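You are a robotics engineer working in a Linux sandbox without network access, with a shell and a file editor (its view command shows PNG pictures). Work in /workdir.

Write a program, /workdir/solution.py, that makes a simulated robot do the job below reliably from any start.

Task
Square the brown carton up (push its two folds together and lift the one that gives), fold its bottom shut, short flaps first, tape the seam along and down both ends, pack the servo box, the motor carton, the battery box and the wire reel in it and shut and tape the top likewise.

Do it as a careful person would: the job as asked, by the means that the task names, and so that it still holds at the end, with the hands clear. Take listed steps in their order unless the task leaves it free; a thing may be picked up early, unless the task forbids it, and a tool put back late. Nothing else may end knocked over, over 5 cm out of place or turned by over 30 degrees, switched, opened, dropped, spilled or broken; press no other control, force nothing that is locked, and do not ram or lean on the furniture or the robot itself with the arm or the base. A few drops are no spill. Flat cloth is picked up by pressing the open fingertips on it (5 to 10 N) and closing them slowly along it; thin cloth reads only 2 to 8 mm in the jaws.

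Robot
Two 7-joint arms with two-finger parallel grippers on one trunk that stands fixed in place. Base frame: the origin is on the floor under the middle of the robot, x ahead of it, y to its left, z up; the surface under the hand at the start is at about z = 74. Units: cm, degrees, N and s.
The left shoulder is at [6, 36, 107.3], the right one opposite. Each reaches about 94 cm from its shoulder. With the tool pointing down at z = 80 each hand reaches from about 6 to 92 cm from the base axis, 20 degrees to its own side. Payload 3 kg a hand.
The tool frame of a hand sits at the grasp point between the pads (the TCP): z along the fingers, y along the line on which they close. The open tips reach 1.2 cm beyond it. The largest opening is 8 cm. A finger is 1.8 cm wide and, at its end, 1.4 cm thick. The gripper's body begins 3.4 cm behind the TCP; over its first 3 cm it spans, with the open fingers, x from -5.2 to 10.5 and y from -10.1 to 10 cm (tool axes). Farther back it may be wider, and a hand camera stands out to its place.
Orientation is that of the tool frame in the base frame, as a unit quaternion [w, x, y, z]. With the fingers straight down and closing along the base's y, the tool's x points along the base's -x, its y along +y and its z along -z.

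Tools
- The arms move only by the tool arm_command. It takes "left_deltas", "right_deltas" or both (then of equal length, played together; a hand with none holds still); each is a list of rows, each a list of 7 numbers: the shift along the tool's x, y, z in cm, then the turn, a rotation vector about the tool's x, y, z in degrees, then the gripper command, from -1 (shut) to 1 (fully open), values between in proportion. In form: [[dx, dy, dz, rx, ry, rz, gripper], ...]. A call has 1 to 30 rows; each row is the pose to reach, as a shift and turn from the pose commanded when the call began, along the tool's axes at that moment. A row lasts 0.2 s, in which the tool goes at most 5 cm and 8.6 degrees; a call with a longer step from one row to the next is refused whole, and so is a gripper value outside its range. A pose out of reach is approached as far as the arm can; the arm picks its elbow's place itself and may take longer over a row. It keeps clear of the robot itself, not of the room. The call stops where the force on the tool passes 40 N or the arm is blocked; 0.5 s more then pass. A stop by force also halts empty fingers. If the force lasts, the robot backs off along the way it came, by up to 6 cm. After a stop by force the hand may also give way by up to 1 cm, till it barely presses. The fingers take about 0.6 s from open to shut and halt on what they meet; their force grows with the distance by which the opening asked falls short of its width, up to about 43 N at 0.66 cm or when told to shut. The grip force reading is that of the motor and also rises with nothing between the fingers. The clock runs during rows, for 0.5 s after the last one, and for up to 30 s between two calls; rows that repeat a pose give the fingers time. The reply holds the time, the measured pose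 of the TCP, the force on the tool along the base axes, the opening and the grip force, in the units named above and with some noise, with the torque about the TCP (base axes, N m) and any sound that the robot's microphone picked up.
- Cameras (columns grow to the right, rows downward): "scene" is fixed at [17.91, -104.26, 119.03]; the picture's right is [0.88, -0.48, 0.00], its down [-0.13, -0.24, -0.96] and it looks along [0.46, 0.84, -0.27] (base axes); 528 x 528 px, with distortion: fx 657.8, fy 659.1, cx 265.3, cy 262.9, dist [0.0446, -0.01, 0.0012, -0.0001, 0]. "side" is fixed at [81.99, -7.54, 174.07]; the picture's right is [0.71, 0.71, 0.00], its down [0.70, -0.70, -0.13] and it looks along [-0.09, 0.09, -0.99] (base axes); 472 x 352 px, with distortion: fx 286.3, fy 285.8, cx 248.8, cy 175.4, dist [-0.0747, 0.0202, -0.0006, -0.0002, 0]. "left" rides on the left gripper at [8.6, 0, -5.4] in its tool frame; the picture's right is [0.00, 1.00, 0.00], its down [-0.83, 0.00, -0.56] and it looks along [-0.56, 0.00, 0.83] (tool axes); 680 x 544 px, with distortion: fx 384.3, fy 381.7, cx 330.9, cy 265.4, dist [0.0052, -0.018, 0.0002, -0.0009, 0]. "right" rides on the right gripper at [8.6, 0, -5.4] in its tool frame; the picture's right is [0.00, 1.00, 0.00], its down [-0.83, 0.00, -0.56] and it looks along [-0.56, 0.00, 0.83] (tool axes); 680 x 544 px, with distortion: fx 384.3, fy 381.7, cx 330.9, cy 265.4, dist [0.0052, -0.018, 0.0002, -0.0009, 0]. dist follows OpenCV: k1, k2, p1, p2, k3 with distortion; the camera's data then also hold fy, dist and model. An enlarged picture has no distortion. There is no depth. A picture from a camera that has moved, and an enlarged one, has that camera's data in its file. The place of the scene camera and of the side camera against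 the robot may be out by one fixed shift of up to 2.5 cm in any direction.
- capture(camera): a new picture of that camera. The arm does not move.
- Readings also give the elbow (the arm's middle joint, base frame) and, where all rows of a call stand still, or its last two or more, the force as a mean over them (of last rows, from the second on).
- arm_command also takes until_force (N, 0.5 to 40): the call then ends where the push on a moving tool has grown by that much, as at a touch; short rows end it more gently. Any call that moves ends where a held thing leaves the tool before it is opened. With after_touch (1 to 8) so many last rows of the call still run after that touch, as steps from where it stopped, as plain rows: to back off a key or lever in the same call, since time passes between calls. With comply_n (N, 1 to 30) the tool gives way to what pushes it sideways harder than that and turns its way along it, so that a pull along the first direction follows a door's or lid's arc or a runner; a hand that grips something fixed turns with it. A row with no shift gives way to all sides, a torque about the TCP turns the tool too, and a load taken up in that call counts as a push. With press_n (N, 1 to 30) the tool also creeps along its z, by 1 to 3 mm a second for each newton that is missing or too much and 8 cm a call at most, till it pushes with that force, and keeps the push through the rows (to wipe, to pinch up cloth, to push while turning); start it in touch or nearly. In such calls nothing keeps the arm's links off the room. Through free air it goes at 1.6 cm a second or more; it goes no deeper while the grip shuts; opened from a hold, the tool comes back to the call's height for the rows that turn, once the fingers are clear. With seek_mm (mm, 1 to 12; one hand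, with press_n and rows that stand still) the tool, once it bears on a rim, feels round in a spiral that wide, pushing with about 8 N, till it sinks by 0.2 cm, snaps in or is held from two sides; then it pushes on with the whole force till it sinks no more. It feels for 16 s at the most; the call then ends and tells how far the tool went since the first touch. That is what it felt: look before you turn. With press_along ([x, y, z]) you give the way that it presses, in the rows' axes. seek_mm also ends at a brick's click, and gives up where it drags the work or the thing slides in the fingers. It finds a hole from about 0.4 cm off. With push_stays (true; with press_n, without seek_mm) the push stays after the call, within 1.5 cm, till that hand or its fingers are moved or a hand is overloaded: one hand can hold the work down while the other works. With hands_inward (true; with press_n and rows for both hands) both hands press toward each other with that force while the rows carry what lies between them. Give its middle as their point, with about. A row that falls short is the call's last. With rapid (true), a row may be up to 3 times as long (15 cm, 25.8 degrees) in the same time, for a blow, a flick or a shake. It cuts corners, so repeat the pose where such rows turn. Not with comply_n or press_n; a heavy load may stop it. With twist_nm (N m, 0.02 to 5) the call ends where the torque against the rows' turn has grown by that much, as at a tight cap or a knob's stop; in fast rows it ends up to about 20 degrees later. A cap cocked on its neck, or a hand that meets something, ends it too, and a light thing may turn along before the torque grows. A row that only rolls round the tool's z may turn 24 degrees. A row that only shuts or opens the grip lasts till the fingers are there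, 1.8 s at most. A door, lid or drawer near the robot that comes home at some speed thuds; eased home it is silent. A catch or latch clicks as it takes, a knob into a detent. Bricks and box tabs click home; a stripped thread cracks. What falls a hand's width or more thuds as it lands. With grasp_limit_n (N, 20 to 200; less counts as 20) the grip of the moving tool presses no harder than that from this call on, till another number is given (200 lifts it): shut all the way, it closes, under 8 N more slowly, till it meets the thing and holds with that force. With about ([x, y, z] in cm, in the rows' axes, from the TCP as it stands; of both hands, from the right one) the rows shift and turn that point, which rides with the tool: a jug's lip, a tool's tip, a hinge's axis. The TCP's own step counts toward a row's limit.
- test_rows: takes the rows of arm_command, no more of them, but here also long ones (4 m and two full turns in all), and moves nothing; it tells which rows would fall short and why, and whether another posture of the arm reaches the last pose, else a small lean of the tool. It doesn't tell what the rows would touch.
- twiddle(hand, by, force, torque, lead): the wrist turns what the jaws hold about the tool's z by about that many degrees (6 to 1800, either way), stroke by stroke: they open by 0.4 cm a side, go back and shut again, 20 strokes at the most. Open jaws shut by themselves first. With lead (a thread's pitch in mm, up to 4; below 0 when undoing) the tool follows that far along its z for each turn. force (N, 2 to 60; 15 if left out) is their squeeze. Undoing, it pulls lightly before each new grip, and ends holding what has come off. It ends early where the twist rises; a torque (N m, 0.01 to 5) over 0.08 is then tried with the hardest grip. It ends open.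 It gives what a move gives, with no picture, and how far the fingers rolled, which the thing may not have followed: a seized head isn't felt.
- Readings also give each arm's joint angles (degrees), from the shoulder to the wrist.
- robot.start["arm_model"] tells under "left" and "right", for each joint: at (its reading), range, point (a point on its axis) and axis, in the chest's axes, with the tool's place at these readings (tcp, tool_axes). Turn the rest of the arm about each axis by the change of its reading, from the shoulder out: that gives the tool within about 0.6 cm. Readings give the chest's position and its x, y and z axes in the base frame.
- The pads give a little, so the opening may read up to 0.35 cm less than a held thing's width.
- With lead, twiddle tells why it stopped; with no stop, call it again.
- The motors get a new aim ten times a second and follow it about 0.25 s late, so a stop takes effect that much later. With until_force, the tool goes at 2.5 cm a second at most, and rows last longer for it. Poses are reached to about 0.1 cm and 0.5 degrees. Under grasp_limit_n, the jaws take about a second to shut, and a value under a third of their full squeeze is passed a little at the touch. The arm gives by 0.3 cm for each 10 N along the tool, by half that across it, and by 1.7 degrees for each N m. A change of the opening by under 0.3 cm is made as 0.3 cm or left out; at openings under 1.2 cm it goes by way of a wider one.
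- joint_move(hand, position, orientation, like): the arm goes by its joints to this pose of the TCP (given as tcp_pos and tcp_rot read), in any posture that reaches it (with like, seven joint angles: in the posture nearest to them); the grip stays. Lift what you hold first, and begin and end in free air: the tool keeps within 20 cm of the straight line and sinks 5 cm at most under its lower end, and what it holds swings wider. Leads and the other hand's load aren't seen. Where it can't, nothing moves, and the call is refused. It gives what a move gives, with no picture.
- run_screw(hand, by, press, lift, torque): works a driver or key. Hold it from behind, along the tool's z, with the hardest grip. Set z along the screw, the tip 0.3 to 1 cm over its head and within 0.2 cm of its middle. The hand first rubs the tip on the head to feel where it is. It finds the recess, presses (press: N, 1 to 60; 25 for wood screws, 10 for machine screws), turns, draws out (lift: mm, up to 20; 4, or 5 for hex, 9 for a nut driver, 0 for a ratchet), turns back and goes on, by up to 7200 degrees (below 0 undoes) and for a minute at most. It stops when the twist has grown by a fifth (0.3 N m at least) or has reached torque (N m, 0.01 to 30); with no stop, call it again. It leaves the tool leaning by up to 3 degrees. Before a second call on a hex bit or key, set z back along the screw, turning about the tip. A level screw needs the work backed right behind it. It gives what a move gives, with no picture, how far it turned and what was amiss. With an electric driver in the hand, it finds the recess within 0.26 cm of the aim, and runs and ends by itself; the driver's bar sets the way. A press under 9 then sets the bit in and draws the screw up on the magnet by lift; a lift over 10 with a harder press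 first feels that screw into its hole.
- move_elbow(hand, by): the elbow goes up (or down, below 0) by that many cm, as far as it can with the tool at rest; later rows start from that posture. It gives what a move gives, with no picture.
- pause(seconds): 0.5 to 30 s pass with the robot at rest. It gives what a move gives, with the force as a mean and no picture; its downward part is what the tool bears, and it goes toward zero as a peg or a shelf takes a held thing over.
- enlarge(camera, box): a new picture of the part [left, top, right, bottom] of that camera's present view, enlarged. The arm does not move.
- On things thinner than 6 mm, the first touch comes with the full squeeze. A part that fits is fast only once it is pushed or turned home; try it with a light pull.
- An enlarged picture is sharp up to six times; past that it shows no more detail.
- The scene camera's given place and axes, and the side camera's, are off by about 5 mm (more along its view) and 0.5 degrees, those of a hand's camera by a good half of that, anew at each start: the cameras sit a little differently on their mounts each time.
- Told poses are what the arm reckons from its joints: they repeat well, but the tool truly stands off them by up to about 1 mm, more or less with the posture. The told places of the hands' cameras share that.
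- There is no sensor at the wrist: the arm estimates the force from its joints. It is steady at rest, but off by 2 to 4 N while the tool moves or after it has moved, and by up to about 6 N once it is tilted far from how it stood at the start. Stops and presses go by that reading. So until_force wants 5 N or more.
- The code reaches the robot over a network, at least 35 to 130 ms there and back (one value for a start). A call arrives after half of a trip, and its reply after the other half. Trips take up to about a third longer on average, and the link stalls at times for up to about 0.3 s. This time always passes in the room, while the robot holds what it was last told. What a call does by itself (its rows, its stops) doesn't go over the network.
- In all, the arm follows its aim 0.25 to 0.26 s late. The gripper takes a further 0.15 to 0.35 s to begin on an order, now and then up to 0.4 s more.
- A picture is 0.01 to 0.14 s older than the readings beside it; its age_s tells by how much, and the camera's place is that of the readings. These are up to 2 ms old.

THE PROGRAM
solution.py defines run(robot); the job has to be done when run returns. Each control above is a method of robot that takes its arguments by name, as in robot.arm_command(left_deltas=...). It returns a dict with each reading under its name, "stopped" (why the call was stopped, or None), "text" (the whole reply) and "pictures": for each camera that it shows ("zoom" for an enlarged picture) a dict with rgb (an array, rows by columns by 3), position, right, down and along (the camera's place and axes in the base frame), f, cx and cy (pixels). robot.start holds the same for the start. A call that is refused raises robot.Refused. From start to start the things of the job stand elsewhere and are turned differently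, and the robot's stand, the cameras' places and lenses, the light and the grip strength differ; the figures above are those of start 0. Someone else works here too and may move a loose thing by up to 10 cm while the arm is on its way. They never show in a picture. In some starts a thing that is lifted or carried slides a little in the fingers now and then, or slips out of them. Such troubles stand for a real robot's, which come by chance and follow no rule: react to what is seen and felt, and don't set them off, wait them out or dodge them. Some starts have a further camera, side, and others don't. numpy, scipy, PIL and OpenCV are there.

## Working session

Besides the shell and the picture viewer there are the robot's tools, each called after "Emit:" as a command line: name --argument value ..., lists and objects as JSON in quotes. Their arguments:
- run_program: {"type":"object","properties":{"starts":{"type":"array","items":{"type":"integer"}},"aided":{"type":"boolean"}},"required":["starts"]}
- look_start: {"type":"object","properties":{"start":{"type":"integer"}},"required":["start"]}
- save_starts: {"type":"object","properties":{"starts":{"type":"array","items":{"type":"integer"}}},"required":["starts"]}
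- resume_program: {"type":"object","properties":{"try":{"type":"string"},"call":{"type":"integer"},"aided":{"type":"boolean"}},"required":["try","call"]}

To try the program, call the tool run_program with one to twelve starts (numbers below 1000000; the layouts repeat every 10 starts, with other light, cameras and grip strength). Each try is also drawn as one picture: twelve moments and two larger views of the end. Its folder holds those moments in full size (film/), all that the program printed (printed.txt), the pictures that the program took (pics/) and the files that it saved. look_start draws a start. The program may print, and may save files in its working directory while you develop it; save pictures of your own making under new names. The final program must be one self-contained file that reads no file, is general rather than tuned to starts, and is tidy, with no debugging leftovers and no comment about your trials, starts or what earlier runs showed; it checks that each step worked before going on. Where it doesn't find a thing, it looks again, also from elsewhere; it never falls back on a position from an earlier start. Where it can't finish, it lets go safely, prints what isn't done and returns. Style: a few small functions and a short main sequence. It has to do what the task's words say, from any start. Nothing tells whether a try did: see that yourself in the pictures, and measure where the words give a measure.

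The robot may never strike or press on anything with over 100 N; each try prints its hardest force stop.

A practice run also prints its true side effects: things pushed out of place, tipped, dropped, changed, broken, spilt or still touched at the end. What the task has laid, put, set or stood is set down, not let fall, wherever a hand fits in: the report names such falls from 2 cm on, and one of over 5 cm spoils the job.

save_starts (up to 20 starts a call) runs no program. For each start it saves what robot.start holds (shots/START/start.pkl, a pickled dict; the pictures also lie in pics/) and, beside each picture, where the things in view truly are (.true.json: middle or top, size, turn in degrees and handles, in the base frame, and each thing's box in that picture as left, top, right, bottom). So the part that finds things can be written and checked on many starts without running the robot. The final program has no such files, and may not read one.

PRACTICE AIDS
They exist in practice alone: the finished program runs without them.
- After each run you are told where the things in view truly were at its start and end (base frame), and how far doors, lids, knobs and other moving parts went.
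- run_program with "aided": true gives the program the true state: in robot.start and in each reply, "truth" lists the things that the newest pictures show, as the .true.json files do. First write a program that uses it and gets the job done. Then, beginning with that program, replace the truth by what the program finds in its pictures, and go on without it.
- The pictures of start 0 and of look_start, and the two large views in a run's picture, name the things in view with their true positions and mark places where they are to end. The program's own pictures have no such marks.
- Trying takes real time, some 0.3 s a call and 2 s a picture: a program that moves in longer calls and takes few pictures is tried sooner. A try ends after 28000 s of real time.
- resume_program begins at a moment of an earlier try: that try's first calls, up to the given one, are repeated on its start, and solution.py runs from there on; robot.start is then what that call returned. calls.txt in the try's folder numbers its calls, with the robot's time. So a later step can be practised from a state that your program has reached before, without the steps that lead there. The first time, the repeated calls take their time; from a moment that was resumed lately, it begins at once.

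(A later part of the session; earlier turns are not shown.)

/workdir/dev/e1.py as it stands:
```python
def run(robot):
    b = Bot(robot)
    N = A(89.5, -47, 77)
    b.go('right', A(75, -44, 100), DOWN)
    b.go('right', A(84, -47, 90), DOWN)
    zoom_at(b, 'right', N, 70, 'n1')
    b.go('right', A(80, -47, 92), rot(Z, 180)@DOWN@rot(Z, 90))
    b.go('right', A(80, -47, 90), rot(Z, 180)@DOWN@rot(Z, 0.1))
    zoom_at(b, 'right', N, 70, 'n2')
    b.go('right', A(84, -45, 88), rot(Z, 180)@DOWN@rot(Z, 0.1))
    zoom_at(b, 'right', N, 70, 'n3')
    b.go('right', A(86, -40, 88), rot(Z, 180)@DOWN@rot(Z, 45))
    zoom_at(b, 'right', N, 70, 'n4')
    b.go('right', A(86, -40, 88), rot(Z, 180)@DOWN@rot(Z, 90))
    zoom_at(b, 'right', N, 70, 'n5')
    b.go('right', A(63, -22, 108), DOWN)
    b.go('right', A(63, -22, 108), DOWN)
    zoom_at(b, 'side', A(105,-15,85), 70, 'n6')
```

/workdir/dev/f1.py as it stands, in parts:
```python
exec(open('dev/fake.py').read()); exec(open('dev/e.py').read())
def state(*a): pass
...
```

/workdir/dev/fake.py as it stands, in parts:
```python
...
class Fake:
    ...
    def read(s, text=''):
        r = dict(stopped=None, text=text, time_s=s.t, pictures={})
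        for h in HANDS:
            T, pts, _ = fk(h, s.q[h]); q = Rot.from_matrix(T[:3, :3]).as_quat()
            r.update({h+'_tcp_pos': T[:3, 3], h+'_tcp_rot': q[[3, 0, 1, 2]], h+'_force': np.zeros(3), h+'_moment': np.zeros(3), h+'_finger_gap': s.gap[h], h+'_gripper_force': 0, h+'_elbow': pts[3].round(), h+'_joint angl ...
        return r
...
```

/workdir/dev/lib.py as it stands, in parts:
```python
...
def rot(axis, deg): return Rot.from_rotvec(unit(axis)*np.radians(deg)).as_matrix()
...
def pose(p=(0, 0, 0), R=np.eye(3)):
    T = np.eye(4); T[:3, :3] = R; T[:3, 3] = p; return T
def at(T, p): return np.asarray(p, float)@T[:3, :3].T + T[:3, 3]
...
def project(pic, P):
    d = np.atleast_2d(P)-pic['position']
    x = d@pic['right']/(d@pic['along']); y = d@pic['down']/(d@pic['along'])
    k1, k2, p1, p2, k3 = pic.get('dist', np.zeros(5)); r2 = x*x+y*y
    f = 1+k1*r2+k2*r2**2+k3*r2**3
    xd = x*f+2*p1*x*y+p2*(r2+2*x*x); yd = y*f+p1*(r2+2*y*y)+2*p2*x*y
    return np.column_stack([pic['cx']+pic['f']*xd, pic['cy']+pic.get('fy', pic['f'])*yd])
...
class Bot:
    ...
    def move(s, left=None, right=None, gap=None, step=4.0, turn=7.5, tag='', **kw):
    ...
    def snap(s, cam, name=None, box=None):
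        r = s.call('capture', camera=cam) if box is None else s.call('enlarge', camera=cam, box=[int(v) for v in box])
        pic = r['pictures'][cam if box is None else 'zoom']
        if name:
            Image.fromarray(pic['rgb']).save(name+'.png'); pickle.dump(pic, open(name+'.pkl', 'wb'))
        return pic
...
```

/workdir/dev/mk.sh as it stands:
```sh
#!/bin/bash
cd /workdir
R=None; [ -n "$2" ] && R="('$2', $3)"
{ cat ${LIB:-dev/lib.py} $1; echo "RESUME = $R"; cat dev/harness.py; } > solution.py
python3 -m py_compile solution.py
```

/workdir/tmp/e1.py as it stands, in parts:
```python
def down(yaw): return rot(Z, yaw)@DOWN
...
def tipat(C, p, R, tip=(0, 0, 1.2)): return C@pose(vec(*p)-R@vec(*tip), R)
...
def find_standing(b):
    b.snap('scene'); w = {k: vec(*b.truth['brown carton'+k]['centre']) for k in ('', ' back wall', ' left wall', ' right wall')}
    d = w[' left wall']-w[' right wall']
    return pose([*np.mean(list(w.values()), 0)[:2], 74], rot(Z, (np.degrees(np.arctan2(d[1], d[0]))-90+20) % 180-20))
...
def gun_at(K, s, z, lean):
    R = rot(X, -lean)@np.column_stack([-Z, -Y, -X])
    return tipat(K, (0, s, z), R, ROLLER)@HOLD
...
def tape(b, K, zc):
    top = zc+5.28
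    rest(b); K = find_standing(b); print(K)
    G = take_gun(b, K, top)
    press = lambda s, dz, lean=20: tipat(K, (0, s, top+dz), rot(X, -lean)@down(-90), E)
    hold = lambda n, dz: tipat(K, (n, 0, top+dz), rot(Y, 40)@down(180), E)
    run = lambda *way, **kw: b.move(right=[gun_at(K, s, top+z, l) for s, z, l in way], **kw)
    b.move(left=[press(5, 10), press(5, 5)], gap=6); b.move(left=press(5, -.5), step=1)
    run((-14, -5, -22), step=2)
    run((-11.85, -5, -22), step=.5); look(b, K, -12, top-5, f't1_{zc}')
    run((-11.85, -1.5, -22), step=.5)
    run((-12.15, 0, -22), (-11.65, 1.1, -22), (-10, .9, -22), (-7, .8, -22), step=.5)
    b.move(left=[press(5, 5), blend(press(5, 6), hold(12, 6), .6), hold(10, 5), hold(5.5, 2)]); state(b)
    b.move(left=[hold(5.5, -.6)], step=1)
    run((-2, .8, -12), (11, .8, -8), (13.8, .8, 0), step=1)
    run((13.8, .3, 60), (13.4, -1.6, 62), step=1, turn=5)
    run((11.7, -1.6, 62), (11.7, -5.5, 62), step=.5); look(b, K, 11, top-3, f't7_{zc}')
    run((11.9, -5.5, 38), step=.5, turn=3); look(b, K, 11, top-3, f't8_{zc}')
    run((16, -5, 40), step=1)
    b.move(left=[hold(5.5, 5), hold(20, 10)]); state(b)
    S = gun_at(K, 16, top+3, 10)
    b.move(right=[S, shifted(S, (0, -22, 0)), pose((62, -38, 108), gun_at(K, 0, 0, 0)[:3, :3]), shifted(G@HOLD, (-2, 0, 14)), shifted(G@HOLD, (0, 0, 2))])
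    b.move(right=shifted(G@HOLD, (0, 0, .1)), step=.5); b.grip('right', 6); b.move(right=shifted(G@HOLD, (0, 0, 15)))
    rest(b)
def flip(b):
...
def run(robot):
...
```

Emit:
resume_program --try "028_start7" --call 89 --aided true

```text
start 7: the program ran to its end; ended at 205 s after 8 calls; force stops 0; side effects: none; picture: runs/034_start7/film.png
truly, at the start (base frame, cm): brown carton middle [71.0, 0.5, 74.2], turned -90.0 degrees; servo box middle [66.9, 36.7, 76.1], turned 76.0 degrees; brown carton inside top [66.5, 0.5, 81.8], turned -90.0 degrees; motor carton middle [69.9, 45.0, 75.9], turned 158.0 degrees; battery box middle [77.1, 33.4, 76.0], turned 67.0 degrees; wire reel middle [80.1, 41.9, 76.0], turned 72.0 degrees; brown carton back bottom flap middle [62.1, -14.5, 75.1], turned to 0.0 degrees (shut 90.0, open 0.0); brown carton front bottom flap middle [62.1, 0.5, 74.2], turned to 0.0 degrees (shut 90.0, open 0.0); brown carton left bottom flap middle [62.5, 4.0, 74.8], turned to 0.0 degrees (shut 90.0, open 0.0); brown carton right bottom flap middle [62.5, -18.0, 74.4], turned to -0.0 degrees (shut 90.0, open 0.0); brown carton back wall middle [71.0, -14.5, 75.1], turned to 178.0 degrees (shut 90.0, open 0.0); brown carton left wall middle [71.0, 4.0, 74.8], turned to 2.0 degrees (shut 90.0, open 0.0); brown carton right wall middle [71.0, -18.1, 74.4], turned to 2.0 degrees (shut 90.0, open 0.0); spares tray middle [73.5, 39.2, 74.6], turned 72.0 degrees; brown carton back top flap middle [79.9, -14.5, 75.1], turned to 0.0 degrees (shut 90.0, open 0.0); brown carton front top flap middle [79.9, 0.5, 74.2], turned to 0.0 degrees (shut 90.0, open 0.0)
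truly, at the end (base frame, cm): brown carton middle [68.3, -1.1, 86.6], turned 162.0 degrees; servo box middle [66.9, 36.7, 76.1], turned 76.0 degrees; brown carton inside top [65.8, -8.4, 91.1], turned 162.0 degrees; motor carton middle [69.9, 45.0, 75.9], turned 158.0 degrees; battery box middle [77.1, 33.4, 76.0], turned 67.0 degrees; wire reel middle [80.1, 41.9, 76.0], turned 72.0 degrees; brown carton back bottom flap middle [64.4, -12.0, 91.7], turned to 90.2 degrees (shut 90.0, open 0.0); brown carton left bottom flap middle [72.7, -10.7, 91.3], turned to 90.0 degrees (shut 90.0, open 0.0); brown carton front bottom flap middle [67.0, -4.7, 91.7], turned to 90.3 degrees (shut 90.0, open 0.0); brown carton back wall middle [63.2, -15.6, 86.6], turned to 90.7 degrees (shut 90.0, open 0.0); brown carton left wall middle [76.3, -11.9, 86.6], turned to 89.3 degrees (shut 90.0, open 0.0); brown carton right bottom flap middle [58.7, -6.1, 91.3], turned to 90.0 degrees (shut 90.0, open 0.0); brown carton right wall middle [55.1, -4.8, 86.6], turned to 89.3 degrees (shut 90.0, open 0.0); brown carton back top flap middle [63.2, -15.6, 77.8], turned to 0.9 degrees (shut 90.0, open 0.0); brown carton left top flap middle [76.3, -11.9, 78.2], turned to 0.0 degrees (shut 90.0, open 0.0); brown carton front top flap middle [68.2, -1.1, 77.8], turned to 0.7 degrees (shut 90.0, open 0.0)
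truly, parts that move: brown carton back bottom flap turns from 90 (shut) to 0 (open) degrees: 0 at the start, -2.2 to 90.3 on the way, 90.2 at the end; brown carton front bottom flap turns from 90 (shut) to 0 (open) degrees: 0 at the start, 0 to 90.3 on the way, 90.3 at the end; brown carton left bottom flap turns from 90 (shut) to 0 (open) degrees: 0 at the start, 0 to 143.7 on the way, 90 at the end; brown carton right bottom flap turns from 90 (shut) to 0 (open) degrees: -0 at the start, -0 to 150.8 on the way, 90 at the end; brown carton back wall turns from 90 (shut) to 0 (open) degrees: 178 at the start, 45 to 178 on the way, 90.7 at the end; brown carton left wall turns from 90 (shut) to 0 (open) degrees: 2 at the start, 2 to 135 on the way, 89.3 at the end; brown carton right wall turns from 90 (shut) to 0 (open) degrees: 2 at the start, 2 to 135 on the way, 89.3 at the end; brown carton back top flap turns from 90 (shut) to 0 (open) degrees: 0 at the start, -0.1 to 1.2 on the way, 0.9 at the end
rest left [0.4, -10.8, 8.6, 129.5, 2.0, 61.1, -37.0] 187.6
#91  R[81.8 -13.8 99] F[1 0 1] g8.0
#93  R[45.8 -1.8 96] F[1 0 1] g8.0
#95  R[70 -20.1 108] F[0 1 1] g8.0
[[0.32 -0.95 0 65.73]
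 [0.95 0.32 0 -8.35]
 [0 0 1 74]
 [0 0 0 1]]
```

```bash
cd /workdir && cat > tmp/a.py <<'E'
exec(open('dev/lib.py').read())
r='runs/034_start7/'
K=pickle.load(open(r+'K.pkl','rb')); out=[]
for n,s in (('far',-11.35),('near',11.35)):
    p=pickle.load(open(r+n+'.pkl','rb'))
    nn,zz=np.meshgrid(np.arange(-10,10,.04),np.arange(20,0,-.04))
    uv=project(p,at(K,np.stack([nn,np.full_like(nn,s),zz],-1).reshape(-1,3))).reshape(*nn.shape,2).astype(np.float32)
    im=np.clip(cv2.remap(p['rgb'],uv,None,cv2.INTER_CUBIC)*1.8,0,255).astype(np.uint8)
    for d in range(0,11): y=int((20-17.88+d)/.04); im[y,:20]=255
    out.append(im)
b=np.array(Image.open(r+'board2.png').rotate(180).resize((600,500)))
Image.fromarray(np.hstack(out+[b])).save('tmp/m.png')
E
python3 tmp/a.py
```

```text
(no output)
```

View /workdir/tmp/m.png

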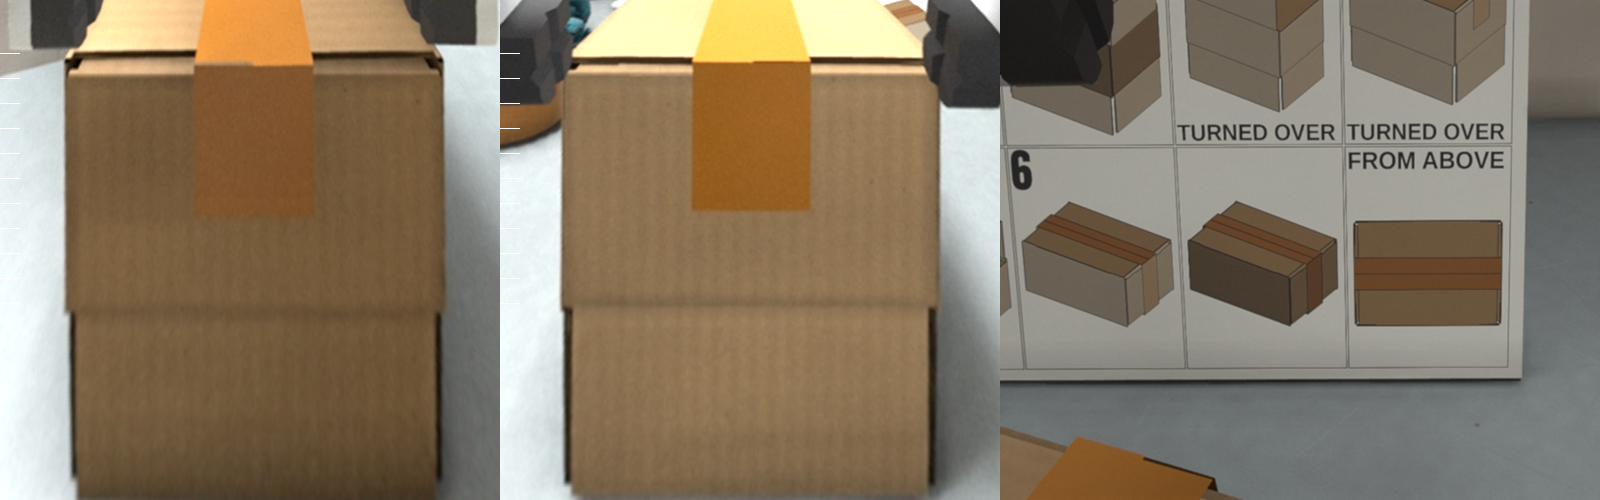

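```bash
cd /workdir && grep -n "" runs/032_start7/printed.txt | sed -n '/#17[5-9]/,/#183/p' | cut -c1-150; python3 - <<'E'
s=open('dev/e.py').read()
s=s.replace("run = lambda *way, **kw: b.move(right=[gun_at(K, s, top+z, l) for s, z, l in way], **kw)",
"run = lambda *way, **kw: b.move(right=[gun_at(K@pose((-1.2*(zc < 6), 0, 0)), s, top+z, l) for s, z, l in way], **kw)")
s=s.replace("    run((-11.85, -5, -22), step=.5); look","    if zc < 6:\n        for q in (-13, -12.6, -12.3, -12.1): run((q, -5, -22), step=.5)\n    run((-11.85, -5, -22), step=.5); look")
s=s.replace("    run((-11.85, -1.5, -22), step=.5)","    if zc < 6:\n        for q in (-4.5, -4, -3.5, -3): run((-11.85, q, -22), step=.5)\n    run((-11.85, -1.5, -22), step=.5)")
s=s.replace("    run((11.7, -1.6, 62), (11.7, -5.5, 62), step=.5); look","    if zc < 6:\n        for q in (-1.6, -3, -3.5, -4, -4.5, -5): run((11.7, q, 62), step=.5)\n    run(*([(11.7, -1.6, 62)] if zc > 6 else []), (11.7, -5.5, 62), step=.5); look")
s+='''    K = find_standing(b); pickle.dump(K, open('K.pkl', 'wb'))
    b.move(right=[pose((66, -25, 108), down(100)), tipat(K, (0, -17, 18), down(90)@rot(Y, 0), (0, 0, 0))], gap=8); b.snap('right', 'far')
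    b.move(right=[pose((66, -25, 108), down(100)), pose((54, -28, 108), down(45)), tipat(K, (0, 21, 16), down(-90)@rot(Y, -15), (0, 0, 0))]); b.snap('right', 'near')
    b.move(right=[pose((54, -28, 108), down(45)), pose((74, -10, 106), rot(Y, -25)@down(0))]); p = b.snap('right', 'board')
'''
open('tmp/e1.py','w').write(s)
E
dev/mk.sh tmp/e1.py 032_start7 187
```

```text
107:#177  L[71.2 6.9 97.3] F[-1 -1 -1] g4.9 R[61.6 -22.1 97.3] F[2 0 0] g5.0
108:    bbf=90 btf=47 bw=91 fbf=90 ftf=47 lbf=90 ltf=87 lw=89 rbf=90 rtf=87 rw=89 body [68.9, -0.2, 79.2] yaw -18.0 tilt 90 [29.6, 28.9, 128.7] [18.59
109:#179  L[54 28 107.9] F[0 -1 -1] g4.9 R[54 -28.1 108] F[2 0 1] g5.0
110:[[0.32 -0.95 0 66.53]
111: [0.95 0.32 0 -7.55]
112: [0 0 1 74]
113: [0 0 0 1]]
114:#181  R[62 -36.1 116] F[0 0 1] g6.0
115:[[1 -0.01 0 71.78]
116: [0.01 1 0 -39.11]
117: [0 0 1 76.9]
118: [0 0 0 1]]
119:#183  R[68.2 -41 82.9] F[1 1 0] g6.0
```

Emit:
resume_program --try "032_start7" --call 187 --aided true

```text
start 7: the program ran to its end; ended at 479 s after 53 calls; force stops 0; side effects: none; picture: runs/035_start7/film.png
truly, at the start (base frame, cm): brown carton middle [71.0, 0.5, 74.2], turned -90.0 degrees; servo box middle [66.9, 36.7, 76.1], turned 76.0 degrees; brown carton inside top [66.5, 0.5, 81.8], turned -90.0 degrees; motor carton middle [69.9, 45.0, 75.9], turned 158.0 degrees; battery box middle [77.1, 33.4, 76.0], turned 67.0 degrees; wire reel middle [80.1, 41.9, 76.0], turned 72.0 degrees; brown carton back bottom flap middle [62.1, -14.5, 75.1], turned to 0.0 degrees (shut 90.0, open 0.0); brown carton front bottom flap middle [62.1, 0.5, 74.2], turned to 0.0 degrees (shut 90.0, open 0.0); brown carton left bottom flap middle [62.5, 4.0, 74.8], turned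 to 0.0 degrees (shut 90.0, open 0.0); brown carton right bottom flap middle [62.5, -18.0, 74.4], turned to -0.0 degrees (shut 90.0, open 0.0); brown carton back wall middle [71.0, -14.5, 75.1], turned to 178.0 degrees (shut 90.0, open 0.0); brown carton left wall middle [71.0, 4.0, 74.8], turned to 2.0 degrees (shut 90.0, open 0.0); brown carton right wall middle [71.0, -18.1, 74.4], turned to 2.0 degrees (shut 90.0, open 0.0); spares tray middle [73.5, 39.2, 74.6], turned 72.0 degrees; brown carton back top flap middle [79.9, -14.5, 75.1], turned to 0.0 degrees (shut 90.0, open 0.0); brown carton front top flap middle [79.9, 0.5, 74.2], turned to 0.0 degrees (shut 90.0, open 0.0)
truly, at the end (base frame, cm): brown carton middle [69.0, -0.2, 79.2], turned -18.0 degrees; servo box middle [68.2, -3.4, 76.0], turned 72.0 degrees; brown carton inside top [66.7, -7.5, 74.8], turned -18.0 degrees; motor carton middle [65.9, -10.1, 75.8], turned -105.0 degrees; battery box middle [65.5, -11.5, 78.9], turned -108.0 degrees; wire reel middle [67.1, -5.8, 79.3], turned 27.0 degrees; brown carton right top flap middle [73.8, -9.9, 83.9], turned to 90.0 degrees (shut 90.0, open 0.0); brown carton back top flap middle [65.7, -11.3, 84.3], turned to 90.2 degrees (shut 90.0, open 0.0); brown carton front top flap middle [67.9, -3.9, 84.3], turned to 90.3 degrees (shut 90.0, open 0.0); brown carton left top flap middle [59.8, -5.3, 83.9], turned to 90.0 degrees (shut 90.0, open 0.0); brown carton right wall middle [77.4, -11.0, 79.2], turned to 89.3 degrees (shut 90.0, open 0.0); brown carton back wall middle [64.5, -14.9, 79.2], turned to 90.7 degrees (shut 90.0, open 0.0); brown carton right bottom flap middle [73.8, -9.9, 74.5], turned to 89.7 degrees (shut 90.0, open 0.0); brown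 carton left wall middle [56.1, -4.2, 79.2], turned to 89.3 degrees (shut 90.0, open 0.0); brown carton back bottom flap middle [65.7, -11.3, 74.2], turned to 90.0 degrees (shut 90.0, open 0.0); brown carton front bottom flap middle [67.9, -3.9, 74.2], turned to 90.0 degrees (shut 90.0, open 0.0)
truly, parts that move: brown carton back bottom flap turns from 90 (shut) to 0 (open) degrees: 0 at the start, 0 to 90 on the way, 90 at the end; brown carton front bottom flap turns from 90 (shut) to 0 (open) degrees: 0 at the start, 0 to 90.2 on the way, 90 at the end; brown carton left bottom flap turns from 90 (shut) to 0 (open) degrees: 0 at the start, 0 to 89.9 on the way, 89.7 at the end; brown carton right bottom flap turns from 90 (shut) to 0 (open) degrees: -0 at the start, -0 to 89.9 on the way, 89.7 at the end; brown carton back wall turns from 90 (shut) to 0 (open) degrees: 178 at the start, 90.7 to 178 on the way, 90.7 at the end; brown carton left wall turns from 90 (shut) to 0 (open) degrees: 2 at the start, 2 to 89.3 on the way, 89.3 at the end; brown carton right wall turns from 90 (shut) to 0 (open) degrees: 2 at the start, 2 to 89.3 on the way, 89.3 at the end; brown carton back top flap turns from 90 (shut) to 0 (open) degrees: 0 at the start, -61.6 to 90.3 on the way, 90.2 at the end
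.32 0.3] [-7.7, 61.4, 17.4, 65.5, 89.6, 65.5, 71.8]
      gun lean -20 roller [-1.32 -12.44 5.14]
#199  R[86.7 -15.7 95.4] F[10 1 0] g2.2 off 0.3,2 heard: snap, rip
#200  R[86.6 -15.7 95.8] F[9 0 -1] g2.2 off 0.2,2
#201  R[86.6 -15.8 96.4] F[9 0 -1] g2.2 off 0.3,2 heard: rip
#202  R[86.6 -15.7 96.8] F[10 0 -1] g2.2 off 0.2,2
#203  R[86.7 -15.7 98.3] F[9 1 -1] g2.2 off 0.3,2 heard: rip
#204  R[82 -14.1 101] F[8 1 8] g2.2 off 0.4,1 heard: rip, rip
#205  L[68.2 -2.2 88.2] F[-1 1 0] g6.0
    bbf=90 btf=90 bw=91 fbf=90 ftf=90 lbf=90 ltf=90 lw=89 rbf=90 rtf=90 rw=89 body [68.8, -0.3, 79.2] yaw -19.0 tilt 90 [37.1, 38.4, 117.08] [34.21, -38.0, 123.6]
#207  L[68.3 -2.3 86] F[-4 2 8] g6.0 off 0.5,0
#208  R[56 -5.4 103] F[5 3 1] g2.2 heard: rip, rip, rip, rip
#209  R[40 0 94.1] F[3 2 1] g2.2
#210  R[41.2 -0.4 94] F[-4 5 2] g2.2 off 0.5,2 heard: rip
#211  R[41.2 -0.3 92.7] F[-5 6 3] g2.2 off 0.4,2
#212  R[41.2 -0.3 92.2] F[-4 6 3] g2.2 off 0.4,2 heard: rip
#213  R[41.2 -0.4 91.7] F[-4 6 3] g2.2 off 0.4,2
#214  R[41.2 -0.3 91.2] F[-4 5 3] g2.2 off 0.4,2
#215  R[41.2 -0.3 90.8] F[-4 5 3] g2.2 off 0.4,2 heard: snap, rip
#216  R[41.2 -0.3 90.2] F[-5 4 3] g2.2 off 0.5,2
    bbf=90 btf=90 bw=91 fbf=90 ftf=90 lbf=90 ltf=90 lw=89 rbf=90 rtf=90 rw=89 body [69.1, -0.2, 79.2] yaw -18.0 tilt 90 [37.49, 38.12, 115.79] [23.6, -32.5, 134.59]
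      M [0.92 0.5 0.87] F [2.17 6.42 3.2] [-2.1, 20.0, 30.2, 151.4, 133.0, 75.1, -59.3]
      gun lean 60 roller [-1.1 12.38 4.28]
#220  R[46.7 -2.2 94.9] F[1 4 0] g2.2 heard: rip, snap
    bbf=90 btf=90 bw=91 fbf=90 ftf=90 lbf=90 ltf=90 lw=89 rbf=90 rtf=90 rw=89 body [69.1, -0.2, 79.2] yaw -18.0 tilt 90 [37.51, 38.1, 115.93] [20.59, -33.39, 136.4]
      M [0.87 0.75 0.72] F [4.2 0.67 -0.4] [-6.6, 13.4, 30.8, 147.6, 128.4, 71.1, -25.0]
      gun lean 35 roller [-1.15 12.83 4.32]
#224  R[42.4 -0.8 95.2] F[5 3 1] g2.2
#225  L[72.9 11.4 96.2] F[0 -1 -3] g6.0
    bbf=90 btf=90 bw=91 fbf=90 ftf=90 lbf=90 ltf=90 lw=89 rbf=90 rtf=90 rw=89 body [69.0, -0.2, 79.2] yaw -18.0 tilt 90 [34.69, 44.5, 120.4] [18.09, -32.41, 137.42]
#227  R[65.5 -40.5 93.8] F[2 0 -2] g2.2
#228  R[68.2 -41 78.9] F[0 -1 -3] g2.2
#229  R[68.1 -41.1 77] F[1 0 -2] g2.2
#230  R[68.2 -41.1 77] F[1 0 2] g6.0
#231  R[68.1 -41 91.9] F[2 0 1] g6.0
#232  L[53.9 27.9 107.9] F[-1 -2 1] g6.0 R[53.9 -28 108] F[1 1 2] g6.0
rest left [0.1, -10.9, 8.9, 129.4, 2.2, 61.3, -37.3] 464.6
#235  R[82.9 -12.8 92.1] F[1 0 0] g8.0
#237  R[46.7 -1.2 90] F[2 -1 1] g8.0
#239  R[74 -10.1 106.1] F[0 1 2] g8.0
```

```bash
cd /workdir && grep "^#19[0-6]" runs/035_start7/printed.txt; sed -i 's/034_start7/035_start7/; s/17.88/10.56/; s/np.arange(20,0,-.04)/np.arange(14,-1,-.03)/; s/np.arange(-10,10,.04)/np.arange(-9,9,.03)/; s/(20-10.56+d)\/.04/(14-10.56+d)\/.03/; s/board2.png/board.png/; s/resize((600,500))/resize((625,500))/' tmp/a.py; python3 tmp/a.py
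```

```text
#190  R[88.6 -16.2 94.8] F[4 3 1] g2.2
#191  R[87.6 -16 94.8] F[4 2 0] g2.2
#192  R[87.3 -15.8 94.8] F[6 3 0] g2.2 heard: rip
#193  R[87 -15.7 94.9] F[8 1 1] g2.2
#194  R[86.9 -15.7 94.9] F[9 2 1] g2.2 off 0.2,2 heard: snap, rip
#195  R[86.7 -15.7 94.9] F[10 2 0] g2.2 off 0.3,2
```

View /workdir/tmp/m.png

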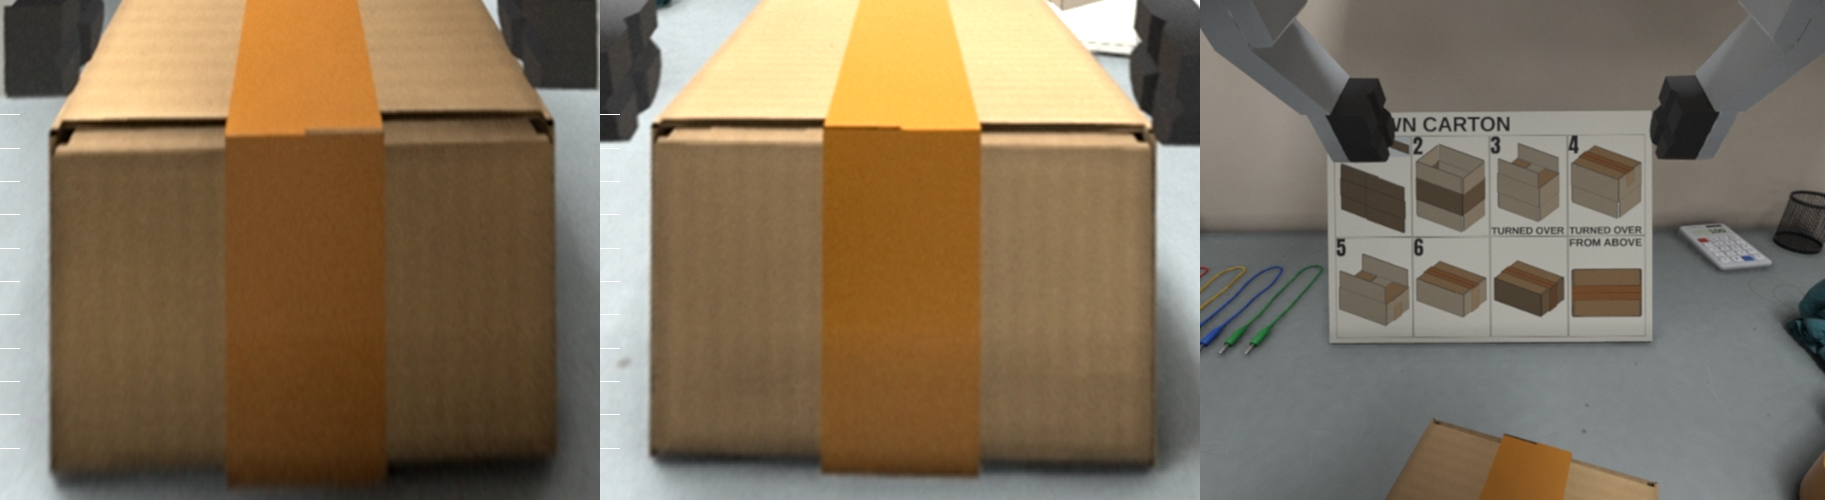

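```bash
cd /workdir && python3 - <<'E'
s=open('dev/e.py').read()
s=s[:s.index("    flip(b)\n    K = find_standing(b); print(K)\n    splay")]
s=s.replace("run((-14, -5, -22)","run((-14, -4.1, -22)").replace("run((-11.85, -5, -22)","run((-11.85, -4.1, -22)").replace("(11.7, -5.5, 62)","(11.7, -3.8, 62)").replace("run((11.9, -5.5, 38)","run((11.9, -3.8, 38)").replace("run((16, -5, 40)","run((16, -3.5, 40)")
s+='''    K = find_standing(b)
    b.move(right=[pose((66, -25, 110), down(100)), tipat(K, (0, -17, 25), down(90)@rot(Y, 0), (0, 0, 0))], gap=8); b.snap('right', 'far')
    b.move(right=[pose((66, -25, 110), down(100)), pose((54, -28, 108), down(45)), tipat(K, (0, 21, 22), down(-90)@rot(Y, -15), (0, 0, 0))]); b.snap('right', 'near')
    print(K); pickle.dump(K, open('K.pkl', 'wb'))
'''
open('tmp/e1.py','w').write(s)
E
cat > dev/tails.py <<'E'
exec(open('dev/lib.py').read())
out=[]; top=float(sys.argv[1])
for r in sys.argv[2:]:
  r='runs/'+r+'/'; K=pickle.load(open(r+'K.pkl','rb'))
  for n,s in (('far',-11.35),('near',11.35)):
    p=pickle.load(open(r+n+'.pkl','rb'))
    nn,zz=np.meshgrid(np.arange(-9,9,.04),np.arange(top+2,top-11,-.04))
    uv=project(p,at(K,np.stack([nn,np.full_like(nn,s),zz],-1).reshape(-1,3))).reshape(*nn.shape,2).astype(np.float32)
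    im=np.clip(cv2.remap(p['rgb'],uv,None,cv2.INTER_CUBIC)*1.8,0,255).astype(np.uint8)
    for d in range(0,11): y=int((2+d)/.04); im[y,:150:2]=255
    out.append(im)
Image.fromarray(np.hstack(out)).save('tmp/m.png')
E
dev/mk.sh tmp/e1.py 028_start7 59
```

```text
(no output)
```

Emit:
resume_program --try "028_start7" --call 59 --aided true

```text
start 7: the program ran to its end; ended at 200 s after 35 calls; force stops 0; side effects: none; picture: runs/036_start7/film.png
truly, at the start (base frame, cm): brown carton middle [71.0, 0.5, 74.2], turned -90.0 degrees; servo box middle [66.9, 36.7, 76.1], turned 76.0 degrees; brown carton inside top [66.5, 0.5, 81.8], turned -90.0 degrees; motor carton middle [69.9, 45.0, 75.9], turned 158.0 degrees; battery box middle [77.1, 33.4, 76.0], turned 67.0 degrees; wire reel middle [80.1, 41.9, 76.0], turned 72.0 degrees; brown carton back bottom flap middle [62.1, -14.5, 75.1], turned to 0.0 degrees (shut 90.0, open 0.0); brown carton front bottom flap middle [62.1, 0.5, 74.2], turned to 0.0 degrees (shut 90.0, open 0.0); brown carton left bottom flap middle [62.5, 4.0, 74.8], turned to 0.0 degrees (shut 90.0, open 0.0); brown carton right bottom flap middle [62.5, -18.0, 74.4], turned to -0.0 degrees (shut 90.0, open 0.0); brown carton back wall middle [71.0, -14.5, 75.1], turned to 178.0 degrees (shut 90.0, open 0.0); brown carton left wall middle [71.0, 4.0, 74.8], turned to 2.0 degrees (shut 90.0, open 0.0); brown carton right wall middle [71.0, -18.1, 74.4], turned to 2.0 degrees (shut 90.0, open 0.0); spares tray middle [73.5, 39.2, 74.6], turned 72.0 degrees; brown carton back top flap middle [79.9, -14.5, 75.1], turned to 0.0 degrees (shut 90.0, open 0.0); brown carton front top flap middle [79.9, 0.5,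 74.2], turned to 0.0 degrees (shut 90.0, open 0.0)
truly, at the end (base frame, cm): brown carton middle [68.3, -1.1, 86.6], turned 161.0 degrees; servo box middle [66.9, 36.7, 76.1], turned 76.0 degrees; brown carton inside top [65.8, -8.4, 91.1], turned 161.0 degrees; motor carton middle [69.9, 45.0, 75.9], turned 158.0 degrees; battery box middle [77.1, 33.4, 76.0], turned 67.0 degrees; wire reel middle [80.1, 41.9, 76.0], turned 72.0 degrees; brown carton right wall middle [55.1, -4.8, 86.6], turned to 89.5 degrees (shut 90.0, open 0.0); brown carton right bottom flap middle [58.7, -6.0, 91.3], turned to 90.0 degrees (shut 90.0, open 0.0); brown carton right top flap middle [55.1, -4.8, 78.2], turned to -0.0 degrees (shut 90.0, open 0.0); brown carton back bottom flap middle [64.4, -12.0, 91.7], turned to 90.2 degrees (shut 90.0, open 0.0); brown carton front bottom flap middle [67.0, -4.7, 91.7], turned to 90.3 degrees (shut 90.0, open 0.0); brown carton back wall middle [63.2, -15.6, 86.6], turned to 90.5 degrees (shut 90.0, open 0.0); brown carton left bottom flap middle [72.7, -10.8, 91.3], turned to 90.0 degrees (shut 90.0, open 0.0); brown carton back top flap middle [63.2, -15.6, 77.8], turned to 1.1 degrees (shut 90.0, open 0.0); brown carton front top flap middle [68.2, -1.2, 77.8], turned to 0.9 degrees (shut 90.0, open 0.0); brown carton left wall middle [76.3, -12.0, 86.6], turned to 89.5 degrees (shut 90.0, open 0.0)
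truly, parts that move: brown carton back bottom flap turns from 90 (shut) to 0 (open) degrees: 0 at the start, -2.2 to 90.3 on the way, 90.2 at the end; brown carton front bottom flap turns from 90 (shut) to 0 (open) degrees: 0 at the start, 0 to 90.3 on the way, 90.3 at the end; brown carton left bottom flap turns from 90 (shut) to 0 (open) degrees: 0 at the start, 0 to 143.7 on the way, 90 at the end; brown carton right bottom flap turns from 90 (shut) to 0 (open) degrees: -0 at the start, -0 to 150.8 on the way, 90 at the end; brown carton back wall turns from 90 (shut) to 0 (open) degrees: 178 at the start, 45 to 178 on the way, 90.5 at the end; brown carton left wall turns from 90 (shut) to 0 (open) degrees: 2 at the start, 2 to 135 on the way, 89.5 at the end; brown carton right wall turns from 90 (shut) to 0 (open) degrees: 2 at the start, 2 to 135 on the way, 89.5 at the end; brown carton back top flap turns from 90 (shut) to 0 (open) degrees: 0 at the start, -0.1 to 1.2 on the way, 1.1 at the end
#59  L[61.4 -6.9 93.4] F[0 1 11] g5.9 off 0.6,0
#60  R[87.7 -16.6 103] F[4 4 -1] g2.2
#61  R[85.9 -16 103.1] F[10 2 1] g2.2 off 0.3,2 heard: rip
    bbf=89 btf=1 bw=90 fbf=89 ftf=1 lbf=90 ltf=0 lw=90 rbf=90 rtf=0 rw=90 body [68.2, -1.2, 86.6] yaw 160.0 tilt 90 [24.8, 24.19, 131.3] [35.42, -37.92, 121.41]
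      M [-0.93 0.49 0.51] F [5.52 -8.42 1.1] [-8.4, 50.3, 17.3, 73.3, 91.9, 63.6, 74.8]
      gun lean -21 roller [-0.13 -12.34 13.52]
#65  R[85.9 -16 105.7] F[10 2 0] g2.2 off 0.2,2 heard: rip
#66  R[81.3 -14.2 108.4] F[8 2 10] g2.2 off 0.4,0 heard: rip, rip
#67  L[67.5 -3 95.4] F[-1 0 -1] g6.0
    bbf=90 btf=1 bw=90 fbf=90 ftf=1 lbf=90 ltf=0 lw=90 rbf=90 rtf=0 rw=90 body [68.1, -1.2, 86.6] yaw 160.0 tilt 90 [34.9, 36.71, 122.49] [31.5, -37.81, 127.58]
#69  L[67.5 -3.2 93.4] F[-4 3 12] g6.0 off 0.6,0
#70  R[55.6 -4.8 110.4] F[4 2 0] g2.2 heard: rip, rip, rip, rip
#71  R[39.6 1 101.4] F[4 1 0] g2.2
#72  R[40.8 0.6 99.2] F[-6 6 3] g2.2 off 0.5,1 heard: rip, rip
    bbf=90 btf=1 bw=90 fbf=90 ftf=1 lbf=90 ltf=0 lw=90 rbf=90 rtf=0 rw=90 body [68.4, -1.2, 86.6] yaw 161.0 tilt 90 [35.38, 36.5, 121.5] [11.99, -31.21, 139.0]
      M [0.87 0.45 0.63] F [3.48 7.98 2.8] [-4.0, -1.3, 38.9, 156.1, 141.9, 70.3, -44.9]
      gun lean 60 roller [0.14 12.42 13.44]
#76  R[46.3 -1.4 104] F[-1 3 0] g2.2 heard: snap
    bbf=90 btf=1 bw=90 fbf=90 ftf=1 lbf=90 ltf=0 lw=90 rbf=90 rtf=0 rw=90 body [68.4, -1.2, 86.6] yaw 161.0 tilt 90 [35.38, 36.5, 121.5] [10.39, -31.7, 139.39]
      M [0.96 0.67 0.75] F [2.5 2.19 0.4] [-5.9, -5.2, 34.6, 150.7, 134.0, 67.1, -11.1]
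      gun lean 35 roller [0.07 12.69 13.45]
#80  R[42.1 0.1 104] F[4 4 -1] g2.2
#81  L[72.4 10.4 103.4] F[-1 0 -2] g6.0
    bbf=90 btf=1 bw=90 fbf=90 ftf=1 lbf=90 ltf=0 lw=90 rbf=90 rtf=0 rw=90 body [68.3, -1.1, 86.6] yaw 161.0 tilt 90 [32.99, 41.51, 124.81] [6.7, -31.09, 139.59]
#83  R[65.5 -40.4 93.7] F[1 0 -3] g2.2
#84  R[68.2 -40.8 78.9] F[0 1 -2] g2.2
#85  R[68.1 -40.9 77] F[2 0 -2] g2.2
#86  R[68.2 -40.9 77] F[2 2 1] g6.0
#87  R[68.2 -40.8 92] F[2 1 0] g6.0
#88  L[54 28 108] F[0 0 1] g6.0 R[54 -28 107.9] F[0 -1 1] g6.0
rest left [-0.1, -10.9, 9.2, 129.5, 1.9, 61.1, -37.1] 189.4
#91  R[81.8 -13.9 99] F[1 0 1] g8.0
#93  R[45.8 -1.6 95.9] F[-1 0 1] g8.0
[[0.32 -0.95 0 65.73]
 [0.95 0.32 0 -8.38]
 [0 0 1 74]
 [0 0 0 1]]
```

```bash
cd /workdir && python3 dev/tails.py 17.88 034_start7 036_start7
```

```text
(no output)
```

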